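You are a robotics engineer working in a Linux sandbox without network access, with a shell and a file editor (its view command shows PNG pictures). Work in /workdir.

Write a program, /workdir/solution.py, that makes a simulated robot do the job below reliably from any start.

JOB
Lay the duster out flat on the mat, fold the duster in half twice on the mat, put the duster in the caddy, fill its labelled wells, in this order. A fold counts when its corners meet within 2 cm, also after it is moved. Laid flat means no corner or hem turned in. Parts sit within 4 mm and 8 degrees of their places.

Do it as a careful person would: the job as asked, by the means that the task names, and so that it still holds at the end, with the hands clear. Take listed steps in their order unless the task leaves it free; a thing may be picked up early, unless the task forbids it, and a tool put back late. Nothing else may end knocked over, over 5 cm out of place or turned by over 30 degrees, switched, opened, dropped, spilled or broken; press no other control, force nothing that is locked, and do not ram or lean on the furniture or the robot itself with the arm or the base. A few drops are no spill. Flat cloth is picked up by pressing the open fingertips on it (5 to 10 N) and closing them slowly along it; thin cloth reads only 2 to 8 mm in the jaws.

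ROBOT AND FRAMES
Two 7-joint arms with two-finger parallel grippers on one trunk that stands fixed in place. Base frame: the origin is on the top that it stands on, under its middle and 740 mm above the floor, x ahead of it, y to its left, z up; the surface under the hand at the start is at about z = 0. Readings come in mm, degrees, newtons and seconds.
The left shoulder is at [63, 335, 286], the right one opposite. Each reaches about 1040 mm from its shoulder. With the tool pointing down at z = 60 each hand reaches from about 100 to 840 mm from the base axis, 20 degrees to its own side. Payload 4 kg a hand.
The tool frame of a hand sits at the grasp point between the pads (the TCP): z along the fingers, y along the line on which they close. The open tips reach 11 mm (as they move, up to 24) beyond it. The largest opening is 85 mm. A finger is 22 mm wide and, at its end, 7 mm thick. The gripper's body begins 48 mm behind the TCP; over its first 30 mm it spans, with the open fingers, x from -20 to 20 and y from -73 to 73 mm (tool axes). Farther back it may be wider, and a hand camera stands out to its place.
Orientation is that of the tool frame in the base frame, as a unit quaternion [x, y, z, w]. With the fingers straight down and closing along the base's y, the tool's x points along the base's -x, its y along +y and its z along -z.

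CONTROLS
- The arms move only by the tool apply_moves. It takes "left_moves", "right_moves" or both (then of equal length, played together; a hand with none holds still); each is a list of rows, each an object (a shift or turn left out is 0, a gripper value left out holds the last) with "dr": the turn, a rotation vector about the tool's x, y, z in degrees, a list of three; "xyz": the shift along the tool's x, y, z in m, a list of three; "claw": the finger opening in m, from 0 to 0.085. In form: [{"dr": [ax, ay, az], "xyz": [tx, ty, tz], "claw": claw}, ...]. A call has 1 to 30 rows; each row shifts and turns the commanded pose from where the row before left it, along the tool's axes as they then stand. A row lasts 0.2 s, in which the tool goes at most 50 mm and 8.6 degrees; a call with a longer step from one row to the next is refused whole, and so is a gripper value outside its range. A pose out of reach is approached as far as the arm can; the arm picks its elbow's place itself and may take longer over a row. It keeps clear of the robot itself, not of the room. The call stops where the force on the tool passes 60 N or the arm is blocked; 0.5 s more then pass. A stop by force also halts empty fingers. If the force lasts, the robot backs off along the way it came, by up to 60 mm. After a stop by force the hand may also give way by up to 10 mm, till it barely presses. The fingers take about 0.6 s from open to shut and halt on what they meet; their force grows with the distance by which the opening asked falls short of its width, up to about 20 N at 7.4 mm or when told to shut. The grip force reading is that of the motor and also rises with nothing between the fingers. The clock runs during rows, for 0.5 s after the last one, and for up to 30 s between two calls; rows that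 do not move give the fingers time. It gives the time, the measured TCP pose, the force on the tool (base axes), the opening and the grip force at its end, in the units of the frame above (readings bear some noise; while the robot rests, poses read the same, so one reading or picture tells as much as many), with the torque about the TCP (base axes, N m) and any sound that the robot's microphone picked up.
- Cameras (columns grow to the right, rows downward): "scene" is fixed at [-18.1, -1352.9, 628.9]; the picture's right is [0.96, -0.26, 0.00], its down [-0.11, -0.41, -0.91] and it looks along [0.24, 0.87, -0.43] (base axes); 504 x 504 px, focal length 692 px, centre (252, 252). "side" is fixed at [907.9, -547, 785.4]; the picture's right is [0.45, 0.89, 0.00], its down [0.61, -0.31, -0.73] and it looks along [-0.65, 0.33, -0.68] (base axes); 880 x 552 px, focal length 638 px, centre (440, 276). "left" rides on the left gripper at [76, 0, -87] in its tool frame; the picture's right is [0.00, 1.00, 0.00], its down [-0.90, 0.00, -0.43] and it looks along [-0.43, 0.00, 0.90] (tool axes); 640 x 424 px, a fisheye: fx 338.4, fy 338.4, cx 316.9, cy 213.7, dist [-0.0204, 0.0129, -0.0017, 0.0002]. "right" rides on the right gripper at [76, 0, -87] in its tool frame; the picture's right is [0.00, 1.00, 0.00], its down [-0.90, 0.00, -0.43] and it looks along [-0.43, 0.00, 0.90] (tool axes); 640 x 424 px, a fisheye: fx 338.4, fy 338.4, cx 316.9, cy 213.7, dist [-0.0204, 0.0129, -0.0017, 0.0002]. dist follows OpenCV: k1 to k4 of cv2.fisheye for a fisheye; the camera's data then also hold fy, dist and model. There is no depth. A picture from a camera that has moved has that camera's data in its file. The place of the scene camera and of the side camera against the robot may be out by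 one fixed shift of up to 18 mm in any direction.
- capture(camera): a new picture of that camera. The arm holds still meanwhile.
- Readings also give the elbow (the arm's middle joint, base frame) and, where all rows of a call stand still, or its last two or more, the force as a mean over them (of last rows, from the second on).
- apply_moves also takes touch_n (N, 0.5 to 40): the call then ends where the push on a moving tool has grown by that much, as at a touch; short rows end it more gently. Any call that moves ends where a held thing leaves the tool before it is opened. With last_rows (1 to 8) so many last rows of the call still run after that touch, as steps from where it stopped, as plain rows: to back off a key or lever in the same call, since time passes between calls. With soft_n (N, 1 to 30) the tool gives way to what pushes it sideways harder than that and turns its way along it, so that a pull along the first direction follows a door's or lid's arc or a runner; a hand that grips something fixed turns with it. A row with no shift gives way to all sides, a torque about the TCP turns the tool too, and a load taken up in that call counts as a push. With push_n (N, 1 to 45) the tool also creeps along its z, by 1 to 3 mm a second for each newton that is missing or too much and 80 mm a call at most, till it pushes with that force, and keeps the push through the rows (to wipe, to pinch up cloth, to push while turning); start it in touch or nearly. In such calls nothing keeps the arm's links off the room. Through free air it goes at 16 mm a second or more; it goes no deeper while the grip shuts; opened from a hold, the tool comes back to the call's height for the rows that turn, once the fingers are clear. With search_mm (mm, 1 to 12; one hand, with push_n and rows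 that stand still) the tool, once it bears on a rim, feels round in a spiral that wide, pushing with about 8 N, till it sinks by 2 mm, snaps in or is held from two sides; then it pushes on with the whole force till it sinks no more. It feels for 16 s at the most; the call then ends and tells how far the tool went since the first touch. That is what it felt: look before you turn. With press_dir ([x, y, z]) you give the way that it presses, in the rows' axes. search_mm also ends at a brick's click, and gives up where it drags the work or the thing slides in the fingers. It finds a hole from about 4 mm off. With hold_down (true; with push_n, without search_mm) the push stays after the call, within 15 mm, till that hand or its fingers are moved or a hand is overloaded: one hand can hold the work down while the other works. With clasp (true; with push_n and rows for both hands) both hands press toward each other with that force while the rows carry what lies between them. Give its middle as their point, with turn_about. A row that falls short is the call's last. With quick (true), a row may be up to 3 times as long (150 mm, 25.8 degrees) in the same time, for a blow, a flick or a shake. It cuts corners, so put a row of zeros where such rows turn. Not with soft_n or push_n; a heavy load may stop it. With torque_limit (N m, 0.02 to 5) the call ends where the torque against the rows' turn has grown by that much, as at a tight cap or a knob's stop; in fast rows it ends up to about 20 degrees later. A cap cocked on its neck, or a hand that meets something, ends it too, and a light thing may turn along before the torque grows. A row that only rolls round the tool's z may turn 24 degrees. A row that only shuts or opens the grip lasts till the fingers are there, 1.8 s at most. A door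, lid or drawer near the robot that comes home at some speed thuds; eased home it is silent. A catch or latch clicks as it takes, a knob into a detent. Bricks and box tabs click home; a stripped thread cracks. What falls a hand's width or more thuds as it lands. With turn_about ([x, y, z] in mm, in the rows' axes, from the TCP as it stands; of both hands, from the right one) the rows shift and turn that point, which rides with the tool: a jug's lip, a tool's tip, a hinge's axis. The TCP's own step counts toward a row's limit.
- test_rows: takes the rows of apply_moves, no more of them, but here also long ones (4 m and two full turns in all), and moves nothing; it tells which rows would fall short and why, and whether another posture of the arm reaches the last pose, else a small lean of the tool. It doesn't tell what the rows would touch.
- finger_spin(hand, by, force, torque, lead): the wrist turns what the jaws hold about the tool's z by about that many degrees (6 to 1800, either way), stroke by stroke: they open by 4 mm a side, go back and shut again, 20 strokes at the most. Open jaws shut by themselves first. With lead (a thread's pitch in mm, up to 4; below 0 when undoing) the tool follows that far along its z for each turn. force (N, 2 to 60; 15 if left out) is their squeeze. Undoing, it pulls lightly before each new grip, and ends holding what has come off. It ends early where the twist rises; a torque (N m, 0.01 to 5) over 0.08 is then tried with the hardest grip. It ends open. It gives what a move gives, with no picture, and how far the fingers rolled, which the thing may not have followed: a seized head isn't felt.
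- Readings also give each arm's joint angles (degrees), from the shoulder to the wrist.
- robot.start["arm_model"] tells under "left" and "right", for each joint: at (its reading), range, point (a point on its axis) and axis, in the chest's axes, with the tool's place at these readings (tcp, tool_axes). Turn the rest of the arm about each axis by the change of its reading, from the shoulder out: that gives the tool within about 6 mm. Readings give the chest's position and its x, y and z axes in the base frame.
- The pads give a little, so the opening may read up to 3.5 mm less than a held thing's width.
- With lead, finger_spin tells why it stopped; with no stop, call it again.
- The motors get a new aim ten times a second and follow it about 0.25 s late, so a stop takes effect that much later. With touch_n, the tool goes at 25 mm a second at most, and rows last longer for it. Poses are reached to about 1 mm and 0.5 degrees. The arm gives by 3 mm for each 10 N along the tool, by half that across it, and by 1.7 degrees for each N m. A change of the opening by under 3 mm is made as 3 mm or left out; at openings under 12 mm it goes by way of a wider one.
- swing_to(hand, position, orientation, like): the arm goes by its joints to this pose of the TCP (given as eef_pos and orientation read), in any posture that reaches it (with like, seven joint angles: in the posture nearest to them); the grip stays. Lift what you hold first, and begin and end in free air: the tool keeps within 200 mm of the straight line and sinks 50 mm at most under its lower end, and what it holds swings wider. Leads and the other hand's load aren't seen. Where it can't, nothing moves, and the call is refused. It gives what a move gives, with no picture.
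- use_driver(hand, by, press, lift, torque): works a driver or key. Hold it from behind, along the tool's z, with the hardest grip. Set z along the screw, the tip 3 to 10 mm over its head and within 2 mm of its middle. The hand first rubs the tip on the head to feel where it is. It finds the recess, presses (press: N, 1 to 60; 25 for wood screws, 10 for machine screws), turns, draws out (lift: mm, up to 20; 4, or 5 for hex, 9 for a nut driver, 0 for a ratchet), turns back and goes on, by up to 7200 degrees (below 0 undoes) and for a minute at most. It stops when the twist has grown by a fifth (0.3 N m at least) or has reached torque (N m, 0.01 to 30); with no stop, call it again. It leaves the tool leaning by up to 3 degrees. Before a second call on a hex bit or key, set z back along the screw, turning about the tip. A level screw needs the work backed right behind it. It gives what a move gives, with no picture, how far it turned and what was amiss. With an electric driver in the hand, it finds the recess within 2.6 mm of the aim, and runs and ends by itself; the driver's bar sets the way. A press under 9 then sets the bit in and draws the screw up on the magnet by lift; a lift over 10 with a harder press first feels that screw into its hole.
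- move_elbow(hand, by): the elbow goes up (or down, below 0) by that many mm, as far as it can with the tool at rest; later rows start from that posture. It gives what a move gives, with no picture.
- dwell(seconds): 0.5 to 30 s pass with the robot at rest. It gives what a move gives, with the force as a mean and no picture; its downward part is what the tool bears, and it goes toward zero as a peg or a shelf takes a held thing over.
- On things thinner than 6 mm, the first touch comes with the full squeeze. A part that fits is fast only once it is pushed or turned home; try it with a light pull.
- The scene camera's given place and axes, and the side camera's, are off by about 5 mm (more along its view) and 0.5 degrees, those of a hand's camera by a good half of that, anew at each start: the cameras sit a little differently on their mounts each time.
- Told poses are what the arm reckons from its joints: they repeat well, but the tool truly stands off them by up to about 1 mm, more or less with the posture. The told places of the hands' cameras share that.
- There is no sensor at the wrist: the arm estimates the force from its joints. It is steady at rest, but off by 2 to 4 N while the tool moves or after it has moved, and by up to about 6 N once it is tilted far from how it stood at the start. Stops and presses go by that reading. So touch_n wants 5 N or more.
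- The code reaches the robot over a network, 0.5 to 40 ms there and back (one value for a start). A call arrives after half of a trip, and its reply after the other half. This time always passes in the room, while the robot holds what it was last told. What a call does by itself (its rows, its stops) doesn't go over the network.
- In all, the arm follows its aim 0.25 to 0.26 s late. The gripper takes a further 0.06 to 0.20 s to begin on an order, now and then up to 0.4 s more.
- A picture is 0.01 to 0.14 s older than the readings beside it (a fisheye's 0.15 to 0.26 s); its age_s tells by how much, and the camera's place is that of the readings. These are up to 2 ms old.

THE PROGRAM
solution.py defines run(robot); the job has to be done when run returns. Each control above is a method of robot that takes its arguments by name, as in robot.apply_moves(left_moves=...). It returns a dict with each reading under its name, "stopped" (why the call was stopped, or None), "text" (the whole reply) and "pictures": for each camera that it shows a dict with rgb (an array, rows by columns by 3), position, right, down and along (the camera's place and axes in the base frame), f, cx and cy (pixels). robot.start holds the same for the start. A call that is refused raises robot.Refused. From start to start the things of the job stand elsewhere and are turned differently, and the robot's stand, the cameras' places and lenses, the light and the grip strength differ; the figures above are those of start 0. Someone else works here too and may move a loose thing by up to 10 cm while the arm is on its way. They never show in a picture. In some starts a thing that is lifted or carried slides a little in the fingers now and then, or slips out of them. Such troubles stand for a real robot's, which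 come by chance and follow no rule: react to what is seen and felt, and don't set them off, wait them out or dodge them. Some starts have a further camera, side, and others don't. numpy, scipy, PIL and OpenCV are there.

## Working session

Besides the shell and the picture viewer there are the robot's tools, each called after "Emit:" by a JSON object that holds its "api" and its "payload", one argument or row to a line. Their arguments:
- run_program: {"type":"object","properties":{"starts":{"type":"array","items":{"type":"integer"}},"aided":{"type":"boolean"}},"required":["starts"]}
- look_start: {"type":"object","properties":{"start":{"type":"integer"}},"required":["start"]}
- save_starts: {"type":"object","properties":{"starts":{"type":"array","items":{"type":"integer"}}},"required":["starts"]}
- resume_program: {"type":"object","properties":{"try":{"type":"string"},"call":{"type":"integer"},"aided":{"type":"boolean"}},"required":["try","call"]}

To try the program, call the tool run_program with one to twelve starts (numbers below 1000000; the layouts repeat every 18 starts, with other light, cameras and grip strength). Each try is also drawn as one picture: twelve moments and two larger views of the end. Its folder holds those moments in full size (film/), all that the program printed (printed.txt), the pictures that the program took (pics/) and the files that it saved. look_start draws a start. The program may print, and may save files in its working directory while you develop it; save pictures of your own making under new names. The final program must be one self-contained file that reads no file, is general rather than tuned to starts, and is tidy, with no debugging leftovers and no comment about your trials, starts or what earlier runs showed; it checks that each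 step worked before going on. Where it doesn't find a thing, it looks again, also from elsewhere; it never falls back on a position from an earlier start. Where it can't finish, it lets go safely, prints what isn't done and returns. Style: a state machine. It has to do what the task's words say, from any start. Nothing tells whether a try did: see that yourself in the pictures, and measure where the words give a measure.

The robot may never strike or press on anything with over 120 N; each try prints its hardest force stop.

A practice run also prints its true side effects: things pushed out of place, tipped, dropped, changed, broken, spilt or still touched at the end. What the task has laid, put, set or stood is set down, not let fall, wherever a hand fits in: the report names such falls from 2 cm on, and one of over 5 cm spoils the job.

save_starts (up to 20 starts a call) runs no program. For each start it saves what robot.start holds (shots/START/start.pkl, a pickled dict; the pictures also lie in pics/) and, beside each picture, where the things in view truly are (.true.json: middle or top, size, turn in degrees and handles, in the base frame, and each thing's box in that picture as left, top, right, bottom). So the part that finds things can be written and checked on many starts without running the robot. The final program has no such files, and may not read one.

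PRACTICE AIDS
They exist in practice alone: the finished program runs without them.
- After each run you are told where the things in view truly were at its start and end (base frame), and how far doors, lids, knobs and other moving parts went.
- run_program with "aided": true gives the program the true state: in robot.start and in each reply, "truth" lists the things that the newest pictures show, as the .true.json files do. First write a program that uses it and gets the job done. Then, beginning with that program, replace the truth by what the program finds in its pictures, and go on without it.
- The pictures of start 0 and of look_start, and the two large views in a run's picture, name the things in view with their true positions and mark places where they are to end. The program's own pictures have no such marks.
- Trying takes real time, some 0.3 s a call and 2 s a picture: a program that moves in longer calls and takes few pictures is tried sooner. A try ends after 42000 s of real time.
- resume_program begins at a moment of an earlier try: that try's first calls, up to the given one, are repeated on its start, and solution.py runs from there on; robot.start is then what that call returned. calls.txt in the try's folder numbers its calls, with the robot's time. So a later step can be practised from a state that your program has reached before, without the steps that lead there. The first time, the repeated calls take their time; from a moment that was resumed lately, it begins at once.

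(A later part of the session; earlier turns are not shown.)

```bash
cd /workdir && ls && cat src/p6_states.py
```

```text
a.png
brief.sh
build.py
c1.py
cal.pkl
cl.sh
crop.py
e1.py
e10.py
e11.py
e12.py
e13.py
e14.py
e15.py
e16.py
e17.py
e18.py
e19.py
e2.py
e20.py
e21.py
e22.py
e23.py
e24.py
e25.py
e26.py
e27.py
e28.py
e29.py
e3.py
e30.py
e31.py
e32.py
e33.py
e34.py
e35.py
e36.py
e37.py
e38.py
e39.py
e4.py
e40.py
e41.py
e42.py
e43.py
e44.py
e45.py
e46.py
e47.py
e48.py
e49.py
e5.py
e50.py
e51.py
e52.py
e53.py
e54.py
e55.py
e56.py
e57.py
e58.py
e59.py
e6.py
e60.py
e7.py
e8.py
e9.py
held.py
k1.py
k2.py
keep
kin.py
last.sh
lastpics.sh
lg.sh
lib0.py
lib1.py
log.txt
main.py
mont.py
orth.py
pics
pv.py
runs
sc.sh
scn.py
sd.py
shots
sl.sh
sm.sh
solution.py
src
start0
summ.py
t1.py
t10.py
t11.py
t12.py
t13.py
t14.py
t2.py
t20.py
t21.py
t22.py
t23.py
t24.py
t25.py
t26.py
t3.py
t4.py
t5.py
t6.py
t7.py
t8.py
t9.py
tab.py
tl.py
v
vis.py
x1.py
x2.py
x3.py
x4.py
x5.py
x6.py
x7.py
x8.py
# ---------------------------------------------------------------- the job

FLAT_MIDDLE = (83.0, 46.0)                     # where the flat duster clears the robot's feet
STROKES = down(5, 16, 85), down(45, 28, 35), down(0), down(0, 5)      # how the hands reach its corners
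LEFT_ASIDE = [-70, 270, 300], down(0), 85
STEPS = "spread", "lay_anew", "smooth", "fold_once", "fold_twice", "put_in", "fill"      # for each stage
MOST_STEPS = 150
MOST_TROUBLES = 25


class Job(Porter):
    """The state machine.  Each state does one step, checks it and names the next state."""

    def run(self, state="survey"):
        troubles = collections.Counter()
        for _ in range(MOST_STEPS):
            try:
                state = getattr(self, state)()
            except Trouble as trouble:
                print(f"{state}: {trouble}")
                troubles[state] += 1
                if troubles[state] > (MOST_TROUBLES if state in ("park", "fill") else 4):
                    break
                state = "recover"
            if state == "done":
                break
        self.finish(state == "done")

    def survey(self):
        """Find the caddy, the mat and the items."""
        self.arms.frame = Frame()
        pictures = self.first_look()
        pictures.append(self.find_frame(pictures[-1]))
        self.arms.raise_elbow("left", 20)
        self.find_items([self.view(pictures[2]), self.view(pictures[-1])])
        return "choose"

    def choose(self):
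        """Name the step that is due."""
        if self.to_park():
            return "park"
        return "check" if len(self.filled) == len(ITEMS) else STEPS[self.stage]

    def recover(self):
        """Put down what the hands hold, and look where everything is."""
        self.clear_hands()
        if self.caddy is None:
            return "survey"
        views = [self.view_from(by_camera([420, 150, 360], down(-60, 5)), left=[LEFT_ASIDE]),
                 self.view_from(self.overhead([220, 60], 470))]
        self.check_caddy(views[1])
        self.find_items(views)
        if self.stage != STOWED:
            self.find_stage()
        return "choose"

    def check(self):
        """See that the duster lies in the tray and each item stands in its well."""
        views = [self.view_from(self.overhead(self.caddy.place(ahead, 60), 330)) for ahead in (-80, 40)]
        for name, item in ITEMS.items():
            top = dataclasses.replace(item, bands=item.bands[-1:] if name != "polish" else (("blue", 26, 46, 26, True),))
            score = find_standing(views, top, self.caddy.well(name), 8, lambda feet: Caddy.FLOOR)[2]
            if score < 0.15:
                self.filled.remove(name)
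                raise Trouble(f"the {name} is not seen in its well")
        return "done"

    def finish(self, done):
        """Take the hands clear, and say what is left undone."""
        try:
            self.clear_hands()
        except Trouble as trouble:
            print(f"the hands may not be clear: {trouble}")
        steps = {FLAT: "lay the duster flat", HALVED: "fold it once", QUARTERED: "fold it again",
                 STOWED: "put it in the caddy"}
        left = [step for stage, step in steps.items() if self.stage < stage]
        left += [f"put the {name} in its well" for name in Caddy.WELLS if name not in self.filled]
        print("The job is done." if done else "Not done: " + ", ".join(left or ["the last check"]) + ".")

    def clear_hands(self):
        """Set down an item or lay down the duster, open the hands and raise them."""
        arms = self.arms
        gripping = [hand for hand in HANDS if arms.gap(hand) > 0.7 and arms.now[hand + "_grip_force"] > 8]
        if "right" in gripping and arms.gap("right") > 18:
            arms.settle("right")
        elif gripping and self.stage < QUARTERED and max(arms.place(hand)[2] for hand in gripping) > 140:
            lowered = {"left": ([-20, 260, 40], down(0)), "right": ([0, 60, 40], down(0))}
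            if "left" not in gripping:
                arms.go(left=LEFT_ASIDE, slack=60)
            elif "right" not in gripping:
                arms.go(right=([330, -40, 300], down(0)), slack=60)
            arms.go(**{hand: lowered[hand] for hand in gripping}, step=25, slack=60)
        arms.jaws(**{hand: min(85, arms.gap(hand) + 22) for hand in HANDS})
        arms.go(**{hand: (at(arms.place(hand), max(HOVER + 30, arms.place(hand)[2])), None) for hand in HANDS},
                step=30, slack=60)

    # ---- the items

    def to_park(self):
        """The items that have to be stood somewhere else first."""
        return [name for name, (foot, axis) in self.places.items() if name not in self.filled
                and (axis[2] < 0.7 or foot[2] > 8 or in_the_way(foot) and self.stage != STOWED)]

    def park(self):
        """Stand one item that has fallen, or is in the duster's way, on a free place."""
        waiting = sorted(self.to_park(), key=lambda name: -self.places[name][0][1])
        for least, name in itertools.product((12, 1, -4), waiting):
            grasp = self.grasp_pose(name, least)
            if grasp:
                if self.sight(name, grasp):
                    self.stand_down(name, self.take(name, self.grasp_pose(name, least) or grasp))
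                return "choose"
        raise Trouble(f"the {waiting[0]} cannot be reached")

    def fill(self):
        """Stand the next item in its well."""
        name = next(name for name in Caddy.WELLS if name not in self.filled)
        grasp = self.grasp_pose(name, 3, for_well=True)
        for_well = grasp is not None
        grasp = grasp or self.grasp_pose(name, 1) or self.grasp_pose(name, -4)
        if grasp is None:
            raise Trouble(f"the {name} cannot be reached")
        if self.sight(name, grasp):
            hold = self.take(name, self.grasp_pose(name, 1, for_well) or grasp)
            if not for_well:
                self.stand_down(name, hold)
            elif self.insert(name, hold):
                self.filled.append(name)
        return "choose"

    # ---- looking at the duster

    def holding(self, *hands):
        for hand in hands:
            if self.arms.gap(hand) < 0.7:
                raise Trouble(f"the {hand} hand has no cloth")

    def see_cloth(self, middle, height, reach=300):
        """Take the left hand aside and look down on the duster."""
        view = self.view_from(self.overhead(middle, height), left=[LEFT_ASIDE])
        for hand in HANDS:
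            self.arms.raise_elbow(hand, 20)
        self.shape = find_cloth(view, at(middle, 0), reach, MAT_TOP + 3)
        if self.shape is None:
            raise Trouble("the duster was not found")

    def overhang(self):
        """How far the duster, as last seen, reaches over the tray's walls."""
        return np.abs(self.caddy.local(self.shape.outline)[:, :2]).max() - Caddy.TRAY

    def find_stage(self):
        """Look for the duster on the whole bench and tell from its shape how far it has got."""
        self.see_cloth([280, 30], 500, 480)
        if self.stage == HEAPED and self.overhang() < 60:
            return
        self.see_cloth(np.clip(self.shape.middle[:2], [90, -60], [520, 135]), 480 if self.stage < HALVED else 360, 380)
        if self.stage >= HALVED and self.shape.measures(*QUARTER):
            self.stage = STOWED if self.overhang() < 3 else QUARTERED
        elif self.stage >= FLAT and self.shape.measures(*HALF):
            self.stage = HALVED
        else:
            self.stage = OPEN if self.shape.lies_open() else RUMPLED

    def tray_corners(self):
        """Look into the tray; give the duster's two corners on the mat's side in the tray's frame."""
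        for _ in range(2):
            view = self.view_from(by_camera(self.caddy.place(-20, 30, 300), down(self.caddy.heading + 15, -12)))
            if self.check_caddy(view):
                break
        caddy = self.caddy
        tips = [cloth_tip(view, caddy.place(-85, side * 85), 62, 8, caddy.heading + side * 135) for side in (1, -1)]
        if any(tip is None for tip in tips):
            raise Trouble("the duster's corners were not found")
        return [caddy.local(tip) for tip in tips]

    # ---- laying it flat

    def spread(self):
        """Lift the duster out of the tray by two neighbouring corners and lay it out."""
        arms = self.arms
        left, right = self.tray_corners()
        arms.raise_elbow("right", 20)
        caddy = self.caddy
        place = caddy.place(max(right[0] + 18, -92), max(right[1] + 22, -85), 8)
        rot = down(caddy.heading + 20, 10, caddy.heading)
        arms.move(right=[(*by_tips(place + UP * 60, rot, 24), 24), by_tips(place, rot, 24)])
        arms.pinch(["right"], 24, 7)
        self.holding("right")
        reach = CLOTH - 24 - (caddy.local(place)[1] - right[1])
        for lean in range(14, 36, 4):
            rot = down(caddy.heading, -lean)
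            off_wall = 2 + 11 / math.cos(math.radians(lean)) + 22 * math.tan(math.radians(lean))
            place = caddy.place(max(left[0] + 12, off_wall - Caddy.TRAY), min(left[1] - 22, 80), 8)
            if arms.reaches("left", (at(place, 100), rot)):
                break
        reach -= left[1] - caddy.local(place)[1] + 4
        arms.move(left=[(place + [-110, 50, 200], rot, 38), by_tips(place + UP * 60, rot, 38), by_tips(place, rot, 38)])
        arms.pinch(["left"], 38, 7)
        self.holding(*HANDS)
        arms.shift(left=UP * 75, right=UP * 75, step=25, rest=2)
        self.holding(*HANDS)
        level = (arms.place("left") + arms.place("right"))[1] / 2
        arms.move(step=30, rest=5, **both([
            side_by_side([370, 0.7 * level + 15, 206], -90, 220, down(0, -22), down(20, 10, 0)),
            side_by_side([345, 0.3 * level + 50, 336], -90, reach - 25, down(0, -26), down(22)),
            side_by_side([330, 75, 396], -90, reach - 4, *HANGING)]))
        return self.lay_out(reach)

    def lay_anew(self):
        """Take a duster that lies badly by the ends of one hem and lay it out again."""
        arms = self.arms
        ends = self.shape.neighbours()
        if ends is None:
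            raise Trouble("no corners of the duster were found")
        poses = {hand: by_tips(at(end, 6), down(0), 30) for hand, end in zip(("right", "left"), ends)}
        free = [hand for hand, pose in poses.items() if arms.reaches(hand, pose) and self.room_at(pose, None, 30) > -26
                and self.caddy.distance(pose[0]) > 35]
        if not free:
            raise Trouble("the duster's corners cannot be reached")
        arms.move(**{hand: [(at(poses[hand][0], 190), down(0), 30 * (len(free) - 1)), poses[hand]] for hand in free})
        if len(free) == 1:
            hand, = free
            way = at({"left": [-40, 325], "right": [60, 100]}[hand] - poses[hand][0][:2], 0)
            arms.drag(**{hand: unit(way) * min(130, np.linalg.norm(way))})
            arms.shift(**{hand: UP * 130})
            self.see_cloth([110, 100], 500, 380)
            return "lay_anew"
        arms.pinch(HANDS, 30)
        arms.shift(left=UP * 60, right=UP * 60, step=25, rest=2)
        self.holding(*HANDS)
        width = min(max(span(*ends) - 8, 200), CLOTH - 54)
        arms.move(step=30, **both([side_by_side([120, 110, 190], -90, width, down(-15, 10, 180), down(20, 10, 100)),
                                   side_by_side([330, 75, 396], -90, width, *HANGING)]))
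        arms.move(touch_n=8, rest=4, **both([side_by_side([330, 75, 396], -90, CLOTH - 52, *HANGING)]))
        tips = [place + rot.apply(UP) * 24 for place, rot in map(arms.pose, HANDS)]
        return self.lay_out(span(*tips))

    def lay_out(self, reach):
        """Lower the hanging duster onto its hem and draw it down over the mat."""
        arms = self.arms
        self.holding(*HANDS)
        arms.move(step=25, **both([
            side_by_side([330, 75, 341], -90, reach - 4, down(-10, 26, 175), down(25, 5, 90)),
            side_by_side([280, 72, 296], -90, reach, down(-10, 22, 175), down(28, 12, 100)),
            side_by_side([95, 65, 146], -90, reach + 3, down(-15, 10, 180), down(35, 25, 100))]))
        arms.move(step=20, **both([side_by_side([-62, 50, 12], -90, reach, down(-20, 5, 90), down(30, 15, 85))]))
        arms.jaws(left=35, right=35)
        arms.shift(left=[10, 10, 120], right=[10, -5, 120])
        self.see_cloth([90, 45], 480)
        if not self.shape.lies_open():
            raise Trouble("the duster does not lie open")
        self.stage = OPEN
        return "choose"

    def smooth(self):
        """Draw opposite corners to their places with the fingertips, till the duster lies flat and square."""
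        arms = self.arms
        ready = {"right": ([135, 20, 150], down(45, 15, 85), 0), "left": ([0, 250, 170], down(0), 0)}
        for _ in range(7):
            corners = self.shape.corners
            shifts = at(FLAT_MIDDLE, corners[0, 2]) + OUTWARD * (CLOTH / 2 - 2) - corners
            misses = np.linalg.norm(shifts, axis=1)
            if self.shape.measures(CLOTH - 4, CLOTH - 4, 6) and misses.max() < 13:
                self.stage = FLAT
                return "choose"
            if not self.shape.lies_open():
                break
            pair = dict(zip(("right", "left"), (0, 2) if misses[::2].max() > misses[1::2].max() else (1, 3)))
            poses = {hand: by_tips(at(corners[i] - OUTWARD[i] * [24, 15, 0], 6), STROKES[i]) for hand, i in pair.items()}
            arms.move(**{hand: [ready[hand], (pose[0] + UP * 70, pose[1]), pose] for hand, pose in poses.items()})
            arms.drag(**{hand: shifts[i] * min(1, 60 / misses[i]) for hand, i in pair.items()})
            arms.move(**{hand: [(arms.place(hand) + UP * 80, None), ready[hand]] for hand in HANDS})
            self.see_cloth([90, 45], 480)
        print("smooth: the duster does not lie flat")
        self.stage = RUMPLED
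        return "choose"

    # ---- folding it and putting it away

    def fold_once(self):
        """Lift the duster by the ends of its middle line and lay the two halves down together."""
        arms, corners = self.arms, self.shape.corners
        ends = (corners[0] + corners[3]) / 2, (corners[1] + corners[2]) / 2
        middle, heading, distance = sum(ends) / 2, heading_of(ends[1] - ends[0]), span(*ends) - 56
        rot = down(heading)
        places = [middle + along(heading) * side * distance / 2 for side in (-1, 1)]
        arms.go(right=(at(places[1], 170), rot, 36), left=(at(places[0] + [15, 60, 0], 190), rot, 36))
        arms.go(**{hand: by_tips(at(place, 6), rot, 36) for hand, place in zip(HANDS, places)})
        arms.pinch(HANDS, 36)
        self.holding(*HANDS)

        def line(*places):
            return both(side_by_side(place, 0, distance - 2, down(0), down(0)) for place in np.array(places, float))

        arms.move(step=25, rest=4, **line((90, middle[1], 100), (90, middle[1], 195)))
        self.holding(*HANDS)
        arms.move(step=20, **line((90, 15, 195), (90, 20, 170), (88, 60, 150), (86, 90, 120),
                                  (84, 150, 65), (84, 208, 12)))
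        arms.jaws(left=36, right=36)
        arms.shift(left=UP * 90, right=UP * 90)
        self.see_cloth([90, 135], 330)
        if not self.shape.measures(*HALF):
            raise Trouble("the first fold is not even")
        self.stage = HALVED
        return "choose"

    def take_strip_end(self):
        """Lift the strip's near end by its fold with the left hand, and take its hems with the right."""
        arms, corners = self.arms, self.shape.corners
        spine = at(corners[2], 0)
        outward = heading_of(corners[2] + corners[1] - corners[3] - corners[0])
        rot = down(88 + outward, 8, outward)
        place = spine - along(outward) * 13 - along(outward + 90) * 18
        lookout = spine + [65, -95, 110], down(175, 50, 5), 85
        arms.move(right=[([380, 70, 230], down(120, 25, 15)), lookout],
                  left=[([60, 240, 230], down(40), 58), (*by_tips(place + [-30, 0, 110], rot, 58), 58)])
        arms.move(left=[by_tips(place + UP * 60, rot, 58), by_tips(place + UP * 12, rot, 58)])
        arms.pinch(["left"], 58, inward=-along(outward))
        self.holding("left")
        arms.move(left=[by_tips(spine + [-40, -22, 50], down(88, 10, 215)),
                        by_tips(spine + [-44, -37, 118], down(88, 25, 215))], step=15, rest=2)
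        for deeper in (0, 5, 10):
            self.holding("left")
            tip = cloth_tip(self.view(), spine + [-14, -105, 0], 80, 6, 0)
            if tip is not None:
                arms.move(right=[(at(tip + [22, 4, 0], 65), None, 70), (at(tip + [-14 - deeper, -4, 0], 33), None)],
                          step=15)
                arms.jaws(right=0)
                if arms.gap("right") > 0.7:
                    return
                arms.move(right=[(None, None, 70), lookout], rest=2)
        arms.move(left=[by_tips(spine + [-30, -22, 50], down(88, 10, 215)), by_tips(spine + [-20, -18, 12], rot)], step=15)
        raise Trouble("the strip's hanging corner was not caught")

    def fold_twice(self):
        """Hold the strip's near end by both corners and turn it over onto the far end."""
        arms = self.arms
        self.take_strip_end()
        corner = np.array([5.0, 67.0, 0.0])
        poses = page_poses(corner, 0, 1)
        arms.move(right=[([285, 105, 45], down(130, 50, 0)), *poses["right"]],
                  left=[by_tips([270, 200, 90], across(0, -22)), *poses["left"]], step=20)
        self.holding(*HANDS)
        corner += [15, -8, 0]
        for first, last in ((1, 4), (4, 6)):
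            arms.move(**page_poses(corner, first, last), step=20, rest=1)
            seen = cloth_tip(self.view(), corner, 45, 8, -140)
            corner = corner if seen is None else at(seen, 0)
        arms.move(**page_poses(corner, 6, 7), step=20)
        arms.jaws(left=24, right=20)
        arms.shift(left=[-48, 3, 8], right=[-45, 0, 18], step=15)
        arms.shift(left=[0, 30, 90], right=[0, -20, 50])
        self.lead = 45.0
        self.see_cloth([105, 135], 300)
        if not self.shape.measures(*QUARTER):
            raise Trouble("the second fold is not even")
        self.stage = QUARTERED
        return "choose"

    def put_in(self):
        """Take the folded duster by its closed corner, which ties all the layers, and draw it into the tray."""
        arms, shape = self.arms, self.shape
        self.check_caddy(self.view_from(self.overhead(self.caddy.place(-90, 130), 300)))
        caddy = self.caddy
        corner = shape.corners[np.argmax(shape.corners @ along(self.lead))]
        outward = heading_of(corner - shape.middle) - 45
        place = at(corner - along(outward) * 10 - along(outward + 90) * 20, 0 if caddy.distance(corner) > 0 else 4)
        rot = down(outward + 90, 12, outward)
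        arms.move(right=[(*by_tips(place + UP * 90, rot, 52), 52), by_tips(place + UP * 14, rot, 52)])
        arms.pinch(["right"], 52, inward=-along(outward))
        way = [(np.array([205.0, 195, 30]), -10), (np.array([255.0, 145, 40]), -30)]
        way += [(caddy.place(ahead, left, z), caddy.heading + turn) for ahead, left, z, turn in INTO_TRAY]
        onward = along(caddy.heading - 45)
        way = [step for step in way[:-1] if (step[0] - place) @ onward > 20] + way[-1:]
        for part in way[:2], way[2:-3], way[2:][-3:]:
            self.holding("right")
            if part:
                arms.move(right=[by_tips(tips, down(turn + 90, 18, turn)) for tips, turn in part], step=20)
                self.lead = 22 + part[-1][1] * 0.75 if arms.gap("right") > 0.7 else self.lead - 15
        arms.jaws(right=25)
        arms.shift(right=along(caddy.heading - 90) * 15 + UP * 80)
        self.see_cloth(caddy.place(0, 30)[:2], 330, 250)
        if self.overhang() > 3 or not self.shape.measures(*QUARTER):
            raise Trouble("the duster does not lie folded in the tray")
        self.stage = STOWED
        return "choose"


def run(robot):
    Job(robot).run()
```

```bash
cd /workdir && cat src/p1_core.py
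```

```text
"""Lay the duster flat, fold it twice, put it in the caddy and fill the caddy's wells.

Lengths are in mm and angles in degrees.  Once the mat has been found, places are given in the
mat's frame: the origin is its middle, u runs along an edge toward the caddy, v to the left of
that, z up.  Headings count from u toward v.
"""
import collections
import dataclasses
import functools
import itertools
import math

import cv2
import numpy as np
from scipy import ndimage, optimize
from scipy.spatial.transform import Rotation

UP = np.array([0.0, 0.0, 1.0])
HANDS = ("left", "right")
CAMERA = np.array([76.0, 0.0, -87.0])      # a hand camera in its tool frame
WRIST = 310.0                              # from the TCP back to the wrist
MAT_TOP = 2.0
CLOTH = 360.0                              # the duster's side
WALL = 425.0                               # the hands stay at lower v than this


class Trouble(Exception):
    """A step did not go as it should."""


# ---------------------------------------------------------------- geometry

def along(heading):
    """The level unit vector with this heading."""
    return np.array([math.cos(math.radians(heading)), math.sin(math.radians(heading)), 0.0])


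def heading_of(vector):
    return math.degrees(math.atan2(vector[1], vector[0]))


def wrap(angle, period=360.0):
    return (angle + period / 2) % period - period / 2


def at(point, z):
    """The point moved to height z."""
    return np.array([point[0], point[1], z], float)


def span(a, b):
    """The level distance between two points."""
    return math.hypot(a[0] - b[0], a[1] - b[1])


def tip_over(toward, angle):
    return Rotation.from_rotvec(along(toward + 90) * math.radians(angle))


def down(camera, lean=0.0, toward=None):
    """Fingers down, the camera on the side given by a heading, the wrist leaning to another."""
    upright = Rotation.from_euler("z", camera + 180, degrees=True) * Rotation.from_quat([0, 1, 0, 0])
    return tip_over(camera if toward is None else toward, lean) * upright


def attitude(rot):
    """The camera's heading, and the lean as a rotation vector in axes turned by that heading."""
    fingers = rot.apply(UP)
    lean = tip_over(heading_of(-fingers), math.degrees(math.atan2(span(fingers, UP), -fingers[2])))
    camera = heading_of((lean.inv() * rot).apply([1, 0, 0]))
    return camera, Rotation.from_euler("z", -camera, degrees=True).apply(lean.as_rotvec())


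def by_tips(tips, rot, gap=0.0):
    """The pose that has the lowest edge of the fingertips at a point."""
    beyond = math.sqrt(57.5 ** 2 - (gap / 2 - 5.5) ** 2) - 33
    tcp = np.asarray(tips, float) - rot.apply(UP) * beyond + UP * 11 * abs(rot.apply([1, 0, 0])[2])
    return tcp, rot


def by_camera(place, rot):
    """The pose that has the hand's camera at a point."""
    return np.asarray(place, float) - rot.apply(CAMERA), rot


class Frame:
    """A level frame, given in the base frame."""

    def __init__(self, origin=(0, 0, 0), heading=0.0):
        self.origin = at(origin, 0)
        self.turn = Rotation.from_euler("z", heading, degrees=True)

    def to_base(self, point):
        return self.origin + self.turn.apply(np.asarray(point, float))

    def from_base(self, point):
        return self.turn.inv().apply(np.asarray(point, float) - self.origin)


# ---------------------------------------------------------------- arms

class Chain:
    """The joints of one arm, in the base frame."""

    def __init__(self, model, chest):
        self.zero = np.array(model["at"])
        self.limits = np.array(model["range"])
        self.points = np.array(model["point"]) + chest
        self.axes = np.array(model["axis"]) / np.linalg.norm(model["axis"], axis=1)[:, None]
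        self.tcp = np.array(model["tcp"]) + chest
        self.tool = Rotation.from_matrix(np.array(model["tool_axes"]).T).as_matrix()

    def forward(self, angles):
        rot, shift, points, axes = np.eye(3), np.zeros(3), [], []
        for point, axis, angle in zip(self.points, self.axes, angles - self.zero):
            points.append(rot @ point + shift)
            axes.append(rot @ axis)
            turn = cv2.Rodrigues(axes[-1] * math.radians(angle))[0]
            rot, shift = turn @ rot, turn @ (shift - points[-1]) + points[-1]
        return rot @ self.tcp + shift, rot @ self.tool, np.array(points), np.array(axes)

    def solve(self, place, rot):
        """Joint angles with the elbow up, and by how much they miss the pose."""
        out = heading_of(place - rot.apply(UP) * WRIST - self.points[0])
        sign = np.sign(self.axes[0][2])
        angles = np.array([sign * out, 20, 0, 100, 0, 60, -sign * wrap(out - heading_of(rot.apply([1, 0, 0])))])
        goal = rot.as_matrix()
        for _ in range(60):
            tcp, tool, points, axes = self.forward(angles)
            miss = np.r_[place - tcp, 300 * cv2.Rodrigues(goal @ tool.T)[0].ravel()]
            jacobian = np.vstack([np.cross(axes, tcp - points).T, 300 * axes.T])
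            inverse = jacobian.T @ np.linalg.inv(jacobian @ jacobian.T + 100 * np.eye(6))
            elbow_up = np.array([0, 0, -0.5 * math.radians(angles[2]), 0, 0, 0, 0])
            change = inverse @ miss + elbow_up - inverse @ (jacobian @ elbow_up)
            change *= min(1.0, 0.4 / max(np.abs(change).max(), 1e-9))
            angles = np.clip(angles + np.degrees(change), self.limits[:, 0], self.limits[:, 1])
            if np.abs(change).max() < 1e-3:
                break
        return angles, np.linalg.norm(miss)


class Arms:
    """Both arms, moved by poses in the work frame."""

    def __init__(self, robot):
        self.robot = robot
        self.now = robot.start
        self.frame = Frame()
        chest = np.array(robot.start["chest position"])
        self.chains = {hand: Chain(robot.start["arm_model"][hand], chest) for hand in HANDS}

    def pose(self, hand):
        return (self.frame.from_base(self.now[hand + "_eef_pos"]),
                self.frame.turn.inv() * Rotation.from_quat(self.now[hand + "_orientation"]))

    def place(self, hand):
        return self.pose(hand)[0]

    def gap(self, hand):
        return self.now[hand + "_finger_gap"]

    def force(self, hand):
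        return self.frame.turn.inv().apply(self.now[hand + "_wrist_force"])

    def foot(self, hand):
        return at(self.frame.from_base(self.chains[hand].points[0]), 0)

    def posture(self, hand, pose):
        return self.chains[hand].solve(self.frame.to_base(pose[0]), self.frame.turn * pose[1])

    def call(self, name, **arguments):
        try:
            self.now = getattr(self.robot, name)(**arguments)
        except self.robot.Refused as refusal:
            raise Trouble(f"a move was refused: {refusal}") from refusal
        return self.now["stopped"]

    def between(self, hand, start, end):
        """The way from one pose to another, as a function of 0 to 1, rolling as the wrist allows."""
        (camera0, lean0), (camera1, lean1) = attitude(start[1]), attitude(end[1])
        out0, out1 = (heading_of(p - rot.apply(UP) * WRIST - self.foot(hand)) for p, rot in (start, end))
        roll = wrap(out1 - out0) + wrap(camera1 - out1) - wrap(camera0 - out0)
        if abs(wrap(roll)) < 60:
            roll = wrap(roll)

        def pose(share):
            camera = camera0 + roll * share
            lean = Rotation.from_euler("z", camera, degrees=True).apply(lean0 + (lean1 - lean0) * share)
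            return start[0] + (end[0] - start[0]) * share, Rotation.from_rotvec(lean) * down(camera)
        return pose

    def move(self, step=45.0, rest=0, slack=12.0, **arguments):
        """Take the hands through lists of (place, rotation[, gap]); None keeps what was.

        Returns True where a touch that was asked for ended the move.
        """
        ways = {hand: arguments.pop(hand) for hand in HANDS if hand in arguments}
        ends = {hand: self.pose(hand) for hand in ways}
        rows = {hand: [] for hand in ways}
        for stage in zip(*ways.values()):
            legs, count = {}, 1
            for hand, (place, rot, *gap) in zip(ways, stage):
                start = ends[hand]
                ends[hand] = (start[0] if place is None else np.asarray(place, float),
                              start[1] if rot is None else rot)
                leg = self.between(hand, start, ends[hand])
                rate = max((leg(s)[1].inv() * leg(s + 0.01)[1]).magnitude() for s in (0, 0.5, 0.99)) * 100
                count = max(count, math.ceil(np.linalg.norm(ends[hand][0] - start[0]) / step),
                            math.ceil(math.degrees(rate) / 8.2))
                legs[hand] = leg, {"claw": gap[0] / 1000} if gap else {}
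            for hand, (leg, claw) in legs.items():
                poses = [leg(i / count) for i in range(count + 1)]
                rows[hand] += [{"xyz": (rot0.inv().apply(place1 - place0) / 1000).tolist(),
                                "dr": (rot0.inv() * rot1).as_rotvec(degrees=True).tolist(), **claw}
                               for (place0, rot0), (place1, rot1) in zip(poses, poses[1:])]
        rows = {hand: some + [{}] * rest for hand, some in rows.items()}
        for first in range(0, len(next(iter(rows.values()))), 30):
            part = {hand + "_moves": some[first:first + 30] for hand, some in rows.items()}
            stopped = self.call("apply_moves", **part, **arguments)
            if stopped and "as much as was asked" in stopped:
                return True
            if stopped:
                raise Trouble(f"a move was stopped: {stopped}")
        for hand, (place, rot) in ends.items():
            reached, turned = self.pose(hand)
            if np.linalg.norm(reached - place) > slack or (turned.inv() * rot).magnitude() > 0.15:
                raise Trouble("a move fell short of its pose")
        return False

    def go(self, **arguments):
        """Like move, with one pose for a hand."""
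        return self.move(**{key: [value] if key in HANDS else value for key, value in arguments.items()})

    def shift(self, **arguments):
        """Like go, with a shift for a hand."""
        return self.go(**{key: (self.place(key) + value, None) if key in HANDS else value
                          for key, value in arguments.items()})

    def jaws(self, **gaps):
        """Set the openings, and wait till the fingers stand."""
        self.go(**{hand: (None, None, gap) for hand, gap in gaps.items()}, rest=1)
        self.await_fingers(gaps)

    def await_fingers(self, gaps):
        for _ in range(3):
            before = {hand: self.gap(hand) for hand in gaps}
            if all(abs(before[hand] - gap) < 4 for hand, gap in gaps.items()):
                break
            self.call("dwell", seconds=0.5)
            if all(abs(before[hand] - self.gap(hand)) < 0.5 for hand in gaps):
                break

    def pinch(self, hands, opening, push=6.0, inward=None):
        """Press the open fingertips on cloth and shut them slowly.

        With inward, the hand follows so that only the outer finger slides, in that direction.
        """
        gaps = [opening, *np.arange(opening - 5.5, 11.9, -5.5), 0.0]
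        arguments = {}
        for hand in hands:
            to_tool = self.pose(hand)[1].inv()
            follow = np.zeros(3) if inward is None else to_tool.apply(inward) / 2000
            closing = [{"claw": gap / 1000, "xyz": (follow * (wider - gap)).tolist()}
                       for wider, gap in zip(gaps, gaps[1:])]
            arguments[hand + "_moves"] = [{}] * 3 + closing + [{}] * 3
            if len(hands) == 1:
                arguments["press_dir"] = to_tool.apply(-UP).tolist()
        stopped = self.call("apply_moves", push_n=push, **arguments)
        if stopped:
            raise Trouble(f"a pinch was stopped: {stopped}")

    def drag(self, **shifts):
        """Press the fingertips on cloth and draw it along by a shift for each hand."""
        count = int(max(map(np.linalg.norm, shifts.values())) / 6) + 1
        steps = {hand: self.pose(hand)[1].inv().apply(shift) / count / 1000 for hand, shift in shifts.items()}
        rows = {hand + "_moves": [{}] * 3 + [{"xyz": step.tolist()}] * count + [{}] for hand, step in steps.items()}
        stopped = self.call("apply_moves", push_n=5, **rows)
        if stopped:
            raise Trouble(f"a stroke was stopped: {stopped}")

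    def settle(self, hand):
        """Sink gently till what the hand holds bears on something."""
        downward = self.pose(hand)[1].inv().apply(-UP).tolist()
        for _ in range(3):
            before = self.place(hand)[2]
            self.call("apply_moves", **{hand + "_moves": [{}]}, push_n=6, press_dir=downward)
            if before - self.place(hand)[2] < 50:
                break

    def swing(self, hand, pose):
        """Go to a pose by the joints, into the posture with the elbow up."""
        stopped = self.call("swing_to", hand=hand, position=self.frame.to_base(pose[0]).tolist(),
                            orientation=(self.frame.turn * pose[1]).as_quat().tolist(),
                            like=self.posture(hand, pose)[0].tolist())
        if stopped:
            raise Trouble(f"a swing was stopped: {stopped}")

    def raise_elbow(self, hand, allowed=45):
        """Bring an elbow that has sunk to one side back up, in free air."""
        if abs(self.now[hand + "_joint angles"][2]) > allowed:
            self.swing(hand, self.pose(hand))

    def reaches(self, hand, pose):
        """Whether the arm has this pose well within its range."""
        chain = self.chains[hand]
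        wrist = self.frame.to_base(pose[0] - pose[1].apply(UP) * WRIST)
        if not 262 < np.linalg.norm(wrist - chain.points[1]) < 722:
            return False
        angles, miss = self.posture(hand, pose)
        room = np.minimum(angles - chain.limits[:, 0], chain.limits[:, 1] - angles)
        return miss < 3 and bool(np.all(room > [5, 5, 5, 2, 5, 8, 18]))
```

```bash
cd /workdir && cat src/p5_job.py
```

```text
# ---------------------------------------------------------------- looking round

HOVER = 155.0                                  # a TCP height at which a hand clears all the items
HEAPED, RUMPLED, OPEN, FLAT, HALVED, QUARTERED, STOWED = range(7)


class Bench:
    """What is known of the things on the bench, and the ways to look at them."""

    def __init__(self, robot):
        self.arms = Arms(robot)
        self.mount = np.zeros(6)
        self.white = np.ones(3)
        self.caddy = None
        self.places = {}            # each item's foot and axis
        self.filled = []            # the items that stand in their wells
        self.stage = HEAPED         # how far the duster has got
        self.shape = None           # the duster as last seen
        self.lead = 45.0            # the heading of the folded duster's closed corner

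    def view(self, picture=None):
        picture = picture or self.arms.robot.capture(camera="right")["pictures"]["right"]
        return View(picture, self.arms.frame, self.mount, self.white)

    def view_from(self, *poses, **others):
        """Take the right hand, open, through the poses and look."""
        self.arms.move(right=[(*pose, 85) for pose in poses], rest=1, slack=40, **others)
        self.arms.raise_elbow("right")
        return self.view()

    def overhead(self, middle, height):
        """The pose from which the picture is centred on a place and the fingers hide little."""
        return by_camera(at(middle, height), down(90, -13))

    def ground(self, points):
        """The height of what a thing rests on at these places."""
        in_tray = np.abs(self.caddy.local(points)[..., :2]).max(-1) < Caddy.TRAY
        return np.where(in_tray, self.heap() - 8, np.where(self.caddy.distance(points) < 0, Caddy.TOP, 0.0))

    def heap(self):
        return {HEAPED: 56.0, STOWED: 22.0}.get(self.stage, 12.0)

    def first_look(self):
        """Find the caddy, learn from its wells how the camera sits, and give the pictures taken."""
        arms = self.arms
        aside = heading_of(arms.place("left") - arms.foot("left")) - 8
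        parked = at(arms.foot("left") + along(aside) * 300, 330), down(aside)
        view, out = self.view(), heading_of(arms.place("right") - arms.foot("right"))
        for turn, reach in ((0, 560), (30, 500), (-25, 500), (15, 400)):
            if find_wells(view):
                break
            view = self.view_from((at(arms.foot("right") + along(out + turn) * reach, 300), down(out + turn)),
                                  left=[parked])
        wells = find_wells(view)
        if not wells:
            raise Trouble("the caddy was not found")
        caddy = Caddy.through(wells)
        row = caddy.place(0, Caddy.ROW)
        out = heading_of(row - arms.foot("right"))
        ahead = out + wrap(caddy.heading - out, 180)
        pictures = [view.picture]
        for turn, height in ((-90, 150), (10, 300), (90, 150)):
            arms.go(right=(at(row, height), down(ahead + turn)), left=parked, rest=1)
            pictures.append(self.view().picture)
        self.mount, misfit = calibrate(pictures, arms.frame)
        wells = find_wells(self.view(pictures[-1]))
        if misfit > 0.8 or not wells:
            raise Trouble("the pictures of the wells do not agree")
        self.white = table_colour([self.view(picture) for picture in pictures[1:]], Caddy.through(wells))
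        return pictures

    def find_frame(self, wells_picture):
        """Find the mat and work in its frame from now on; give the picture that showed it."""
        arms = self.arms
        caddy = Caddy.through(find_wells(self.view(wells_picture)))
        toward = heading_of(caddy.middle)
        for ahead, left, height in ((270, 60, 470), (230, 110, 520), (330, 20, 520)):
            lookout = along(toward) * ahead + along(toward + 90) * left
            view = self.view_from(by_camera(at(lookout, height), down(toward + 90, -13)))
            mat = find_mat(view)
            if mat:
                toward = heading_of(caddy.middle - mat[0])
                arms.frame = Frame(mat[0], toward + wrap(mat[1] - toward, 90))
                self.caddy = Caddy.through(find_wells(self.view(wells_picture)))
                return view.picture
        raise Trouble("the mat was not found")

    def check_caddy(self, view):
        """Make sure from a view, or from others, where the caddy stands; True if it has not moved."""
        empty = [name for name in Caddy.WELLS if name not in self.filled]

        def in_place(view):
            wells = trace_wells(view, self.caddy)
            return sum(span(wells[name], self.caddy.well(name)) < 5 for name in empty if name in wells)

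        for side in (None, 0, 70, -70):
            if side is not None:
                view = self.view_from(self.overhead(self.caddy.place(side - 30, 130), 320))
            wells = {name: place for name, place in find_wells(view, 2).items() if name in empty}
            found = Caddy.through(wells) if len(wells) > 1 else None
            if in_place(view) >= min(2, len(empty)):
                self.caddy = found if len(wells) > 2 else self.caddy
                return True
            if found and abs(wrap(found.heading - self.caddy.heading)) < 45:
                for name in self.filled:
                    self.places[name] = at(found.well(name), Caddy.FLOOR), UP
                self.caddy = found
                return False
        raise Trouble("the caddy was not found")

    def find_items(self, views):
        """Find the items that are not in their wells, from more sides where the views leave doubt."""
        lookouts = [by_camera([470, 0, 340], down(10, 8)), by_camera([420, 150, 360], down(-60, 5)),
                    self.overhead([220, 60], 470), by_camera([560, 200, 330], down(20, 0)),
                    by_camera([330, -60, 330], down(70, 0))]
        missing = [name for name in ITEMS if name not in self.filled]
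        for count, lookout in enumerate(lookouts):
            views.append(self.view_from(lookout))
            for name in list(missing) if len(views) > 2 else ():
                foot, axis, score, lead = find_item(views[-3:], ITEMS[name], np.array([330.0, 80, 0]), 360, self.ground)
                if score > 0.33 and lead > 0.1 - 0.03 * count:
                    self.places[name] = foot, axis
                    missing.remove(name)
            if not missing:
                return
        raise Trouble(f"the {missing[0]} was not found")


# ---------------------------------------------------------------- moving the items

SPOTS = [np.array([u, v, 0.0]) for u in range(590, 220, -24) for v in range(-70, 330, 24)]


def in_the_way(foot):
    """Whether a thing at this place would hinder the work with the duster."""
    return foot[0] < 335 or foot[1] < 250


def upright_pose(hold, foot, camera):
    """The hand's pose in which an item, held so, stands on a place."""
    rot = down(camera, math.degrees(math.atan2(-hold[1][0], -hold[1][2])))
    return foot - rot.apply(hold[0]), rot


class Porter(Bench):
    """Takes the items with the right hand, carries them and stands them down.

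    A hold is an item's foot and axis in the tool frame.
    """

    def posts(self, but):
        """The things that the hand has to keep clear of, as upright posts."""
        posts = [(self.arms.foot("right"), 55, 340), (self.arms.frame.from_base([0, 0, 0]), 80, 900)]
        for name, (foot, axis) in self.places.items():
            item = ITEMS[name]
            if name != but and axis[2] > 0.7:
                posts.append((foot, item.width / 2, foot[2] + item.height + 2))
            elif name != but:
                posts += [(foot + axis * item.height * share, item.width / 2 + 4, foot[2] + item.width / 2)
                          for share in (0.1, 0.37, 0.63, 0.9)]
        return posts

    def room_at(self, pose, name, gap, hold=None):
        """How much room the right hand has at a pose, with the item in it if a hold is given."""
        hand = pose[0] + pose[1].apply(hand_points(round(gap)))
        load = [pose[0] + pose[1].apply(item_points(ITEMS[name], *hold))] if hold else []
        return min(room(np.vstack([hand, *load]), self.posts(name), self.caddy, self.heap()), hand[:, 2].min() + 14)

    def can_be_at(self, pose, name, least):
        """Whether the open hand has this much room at a pose, and gets there from above."""
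        return (self.room_at(pose, name, ITEMS[name].width + 20) > least
                and all(self.arms.reaches("right", (place, pose[1])) for place in (pose[0], at(pose[0], HOVER))))

    def grasps(self, name, for_well):
        """The ways to take an item, as (cost, pose)."""
        item, (foot, axis) = ITEMS[name], self.places[name]
        out = heading_of(foot - self.arms.foot("right"))
        if axis[2] > 0.7:
            best = self.caddy.heading + 20 if for_well else out
            return [(0.12 * lean + 0.02 * abs(wrap(out + turn - best)),
                     (foot + UP * item.grip, down(out + turn, lean)))
                    for lean in ((0,) if for_well else (0, 10, 20, 28, 36)) for turn in range(-135, 136, 15)]
        choices = []
        for lean, bank, side, share in itertools.product(range(-24, 45, 8), (0, -12, 12), (0, 180), (0.53, 0.68, 0.33)):
            rot = tip_over(heading_of(axis) + 90, bank) * down(heading_of(axis) + side, lean, heading_of(axis))
            middle = foot + axis * min(item.height * share, item.grip)
            floor = foot[2] - item.width / 2 + 3 + (item.width / 2 + 14) * abs(rot.apply([0, 1, 0])[2])
            back = max(0.0, (by_tips(at(middle, floor), rot, item.width)[0][2] - middle[2]) / -rot.apply(UP)[2])
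            cost = 0.2 * abs(lean - 28) + 0.3 * abs(bank) + side / 30 + 30 * abs(share - 0.53)
            choices.append((cost, (middle - rot.apply(UP) * back, rot)))
        return choices

    def grasp_pose(self, name, least, for_well=False):
        gap = ITEMS[name].width + 20
        choices = [(cost - min(self.room_at(pose, name, gap), 16), pose) for cost, pose in self.grasps(name, for_well)]
        return next((pose for _, pose in sorted(choices, key=lambda choice: choice[0])
                     if self.can_be_at(pose, name, least)), None)

    def free_spots(self, name):
        """Places where an item can stand, the best first."""
        others = self.posts(name)
        here = self.arms.place("right")
        free = [spot for spot in SPOTS if self.caddy.distance(spot) > 62
                and all(span(spot, foot) > radius + 52 for foot, radius, _ in others)]
        if self.stage == STOWED:
            return sorted(free, key=lambda spot: span(spot, here))
        return sorted(free, key=lambda spot: span(spot, here) + 2000 if in_the_way(spot)
                      else 2 * abs(spot[1] - min(310, 560 - spot[0] / 2)) - spot[0])

    def spot_pose(self, name, hold):
        """A pose in which the held item stands on a free place, or failing that lies there easy to take."""
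        arms = self.arms
        start = arms.pose("right")
        camera = attitude(start[1])[0]
        turns = sorted(range(-180, 180, 15), key=abs)
        spots = self.free_spots(name)
        standing = (upright_pose(hold, spot, camera + turn) for spot in spots for turn in turns)
        headings = (heading_of(spots[0] - arms.foot("right")) + side for side in (100, -100, 130, -130))
        yaws = [Rotation.from_euler("z", heading - heading_of(start[1].apply(hold[1])), degrees=True)
                for heading in headings]
        lying = ((at(spot, ITEMS[name].width / 2) - (yaw * start[1]).apply(hold[0] + hold[1] * 50), yaw * start[1])
                 for spot in spots if spot[1] < 280 for yaw in yaws)
        for pose in itertools.chain(standing, lying):
            if self.can_be_at(pose, name, 8) and self.room_at(pose, name, ITEMS[name].width, hold) > 12:
                way = arms.between("right", start, pose)
                if all(arms.reaches("right", way(share)) for share in (0.3, 0.55, 0.8)):
                    return pose
        raise Trouble(f"there is no free place for the {name}")

    def sight(self, name, grasp):
        """Look at an item from above the pose to take it in; True if it is where it was thought to be."""
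        item, (foot, axis) = ITEMS[name], self.places[name]
        above = at(grasp[0], HOVER + foot[2]), grasp[1]
        aside = above[0] + at(grasp[1].apply([50, 0, 0]), 0), grasp[1]
        roomy = self.room_at(aside, name, 85) > 10 and self.arms.reaches("right", aside)
        find = find_standing if axis[2] > 0.7 else find_lying
        middle = foot + axis * item.height / 2
        *place, score = find([self.view_from(aside if roomy else above)], item, middle, 110, self.ground)
        if score < 0.22:
            raise Trouble(f"the {name} is not where it was")
        self.places[name] = tuple(place)
        return span(place[0], foot) < 9 and place[1] @ axis > 0.98

    def take(self, name, pose):
        """Lower the hand round an item, grip it and give the hold."""
        arms, item = self.arms, ITEMS[name]
        arms.move(right=[(at(pose[0], HOVER + self.places[name][0][2]), pose[1], item.width + 20)])
        if arms.go(right=pose, step=10, touch_n=15):
            raise Trouble(f"the hand met something at the {name}")
        arms.go(right=pose)
        arms.go(right=(None, None, 0), rest=1)
        foot, axis = self.places[name]
        place, rot = arms.pose("right")
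        flat = np.array([1, 0, 1])
        hold = rot.inv().apply(foot - place) * flat, unit(rot.inv().apply(axis) * flat)
        return self.check_hold(name, hold)[0]

    def check_hold(self, name, hold):
        """Look how the item sits in the fingers; give the hold, whether it is as it was, and the view."""
        if abs(self.arms.gap("right") - ITEMS[name].width) > 5:
            raise Trouble(f"the {name} is not in the hand")
        view = self.view()
        seen = find_held(view, ITEMS[name], self.arms.pose("right"), hold)
        same = np.linalg.norm(seen[0] - hold[0]) < 4 and seen[1] @ hold[1] > math.cos(math.radians(4))
        return hold if same else seen, same, view

    def carry(self, name, hold, end):
        """Carry the held item to a little above a pose, as low as the things on the way allow."""
        arms, item = self.arms, ITEMS[name]
        start = arms.pose("right")
        base = max(start[0][2], end[0][2]) + 18
        bends = [np.array([u, v, 0.0]) for u in (230, 290, 360, 450) for v in (0, 120, 220, 290)]

        def length(bend):
            return span(start[0], bend) + span(bend, end[0])

        heights = (0, 24), (0, 10), (24, 10), (60, 10), (110, 10)
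        for (lift, margin), bend in itertools.product(heights, [None, *sorted(bends, key=length)[:9]]):
            way = [(at(place, base + lift), rot) for place, rot in (start, end)]
            if bend is not None:
                turned = arms.between("right", *way)(span(start[0], bend) / length(bend))[1]
                way.insert(1, (at(bend, base + lift), turned))
            least = min(margin, *(self.room_at(pose, name, item.width, hold) - 1 for pose in (way[0], way[-1])))
            if all(self.room_at(arms.between("right", *leg)(share), name, item.width, hold) > least
                   for leg in zip(way, way[1:]) for share in np.linspace(0, 1, 14)):
                break
        arms.move(right=[*way, (end[0] + UP * 18, end[1])], step=22, rest=1)

    def let_go(self, name):
        arms = self.arms
        arms.go(right=(None, None, ITEMS[name].width + 18), rest=1)
        arms.go(right=(at(arms.place("right"), HOVER), None), step=30)

    def stand_down(self, name, hold):
        """Stand the held item on a free place."""
        arms = self.arms
        pose = self.spot_pose(name, hold)
        self.carry(name, hold, pose)
        spot, upright = pose[0] + pose[1].apply(hold[0]), pose[1].apply(hold[1])[2] > 0.7
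        for _ in range(3):
            hold, same, _ = self.check_hold(name, hold)
            if same or not upright:
                break
            pose = upright_pose(hold, spot, attitude(pose[1])[0])
            arms.move(right=[(arms.place("right") + UP * 8, None), (pose[0] + UP * 12, pose[1])], step=15, rest=1)
        if not arms.go(right=(pose[0] + UP, pose[1]), step=5, touch_n=12):
            arms.settle("right")
        place, rot = arms.pose("right")
        self.places[name] = place + rot.apply(hold[0]), UP if upright else rot.apply(hold[1])
        self.let_go(name)

    def insert(self, name, hold):
        """Stand the held item in its well; False if it has slid in the fingers on the way."""
        arms, caddy, item = self.arms, self.caddy, ITEMS[name]
        beside = at(caddy.well(name) + along(caddy.heading + 90) * (50 + item.width / 2), 0)
        self.carry(name, hold, upright_pose(hold, beside, caddy.heading))
        hold, same, view = self.check_hold(name, hold)
        well = trace_disc(view, caddy.well(name), Caddy.WELLS[name][1])
        if not same or well is None:
            self.stand_down(name, hold)
            return False
        place, rot = upright_pose(hold, well, caddy.heading)
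        arms.move(right=[(at(arms.place("right"), place[2] + 14), rot), (place + UP * 14, rot)], step=15, rest=1)
        hold, same, _ = self.check_hold(name, hold)
        if not same:
            self.stand_down(name, hold)
            return False
        for height in (7, 4):
            arms.go(right=(place + UP * height, rot))
        seated = place[2] - Caddy.TOP + Caddy.FLOOR
        for _ in range(2):
            arms.go(right=(at(place, seated - 2), rot), step=4, touch_n=8)
            if arms.place("right")[2] > seated + 8:
                arms.call("apply_moves", right_moves=[{}] * 3, push_n=9, search_mm=5)
            if arms.place("right")[2] < seated + 8:
                self.places[name] = at(well, Caddy.FLOOR), UP
                self.let_go(name)
                return True
            arms.go(right=(place + UP * 5, rot))
        self.stand_down(name, self.check_hold(name, hold)[0])
        return False
```

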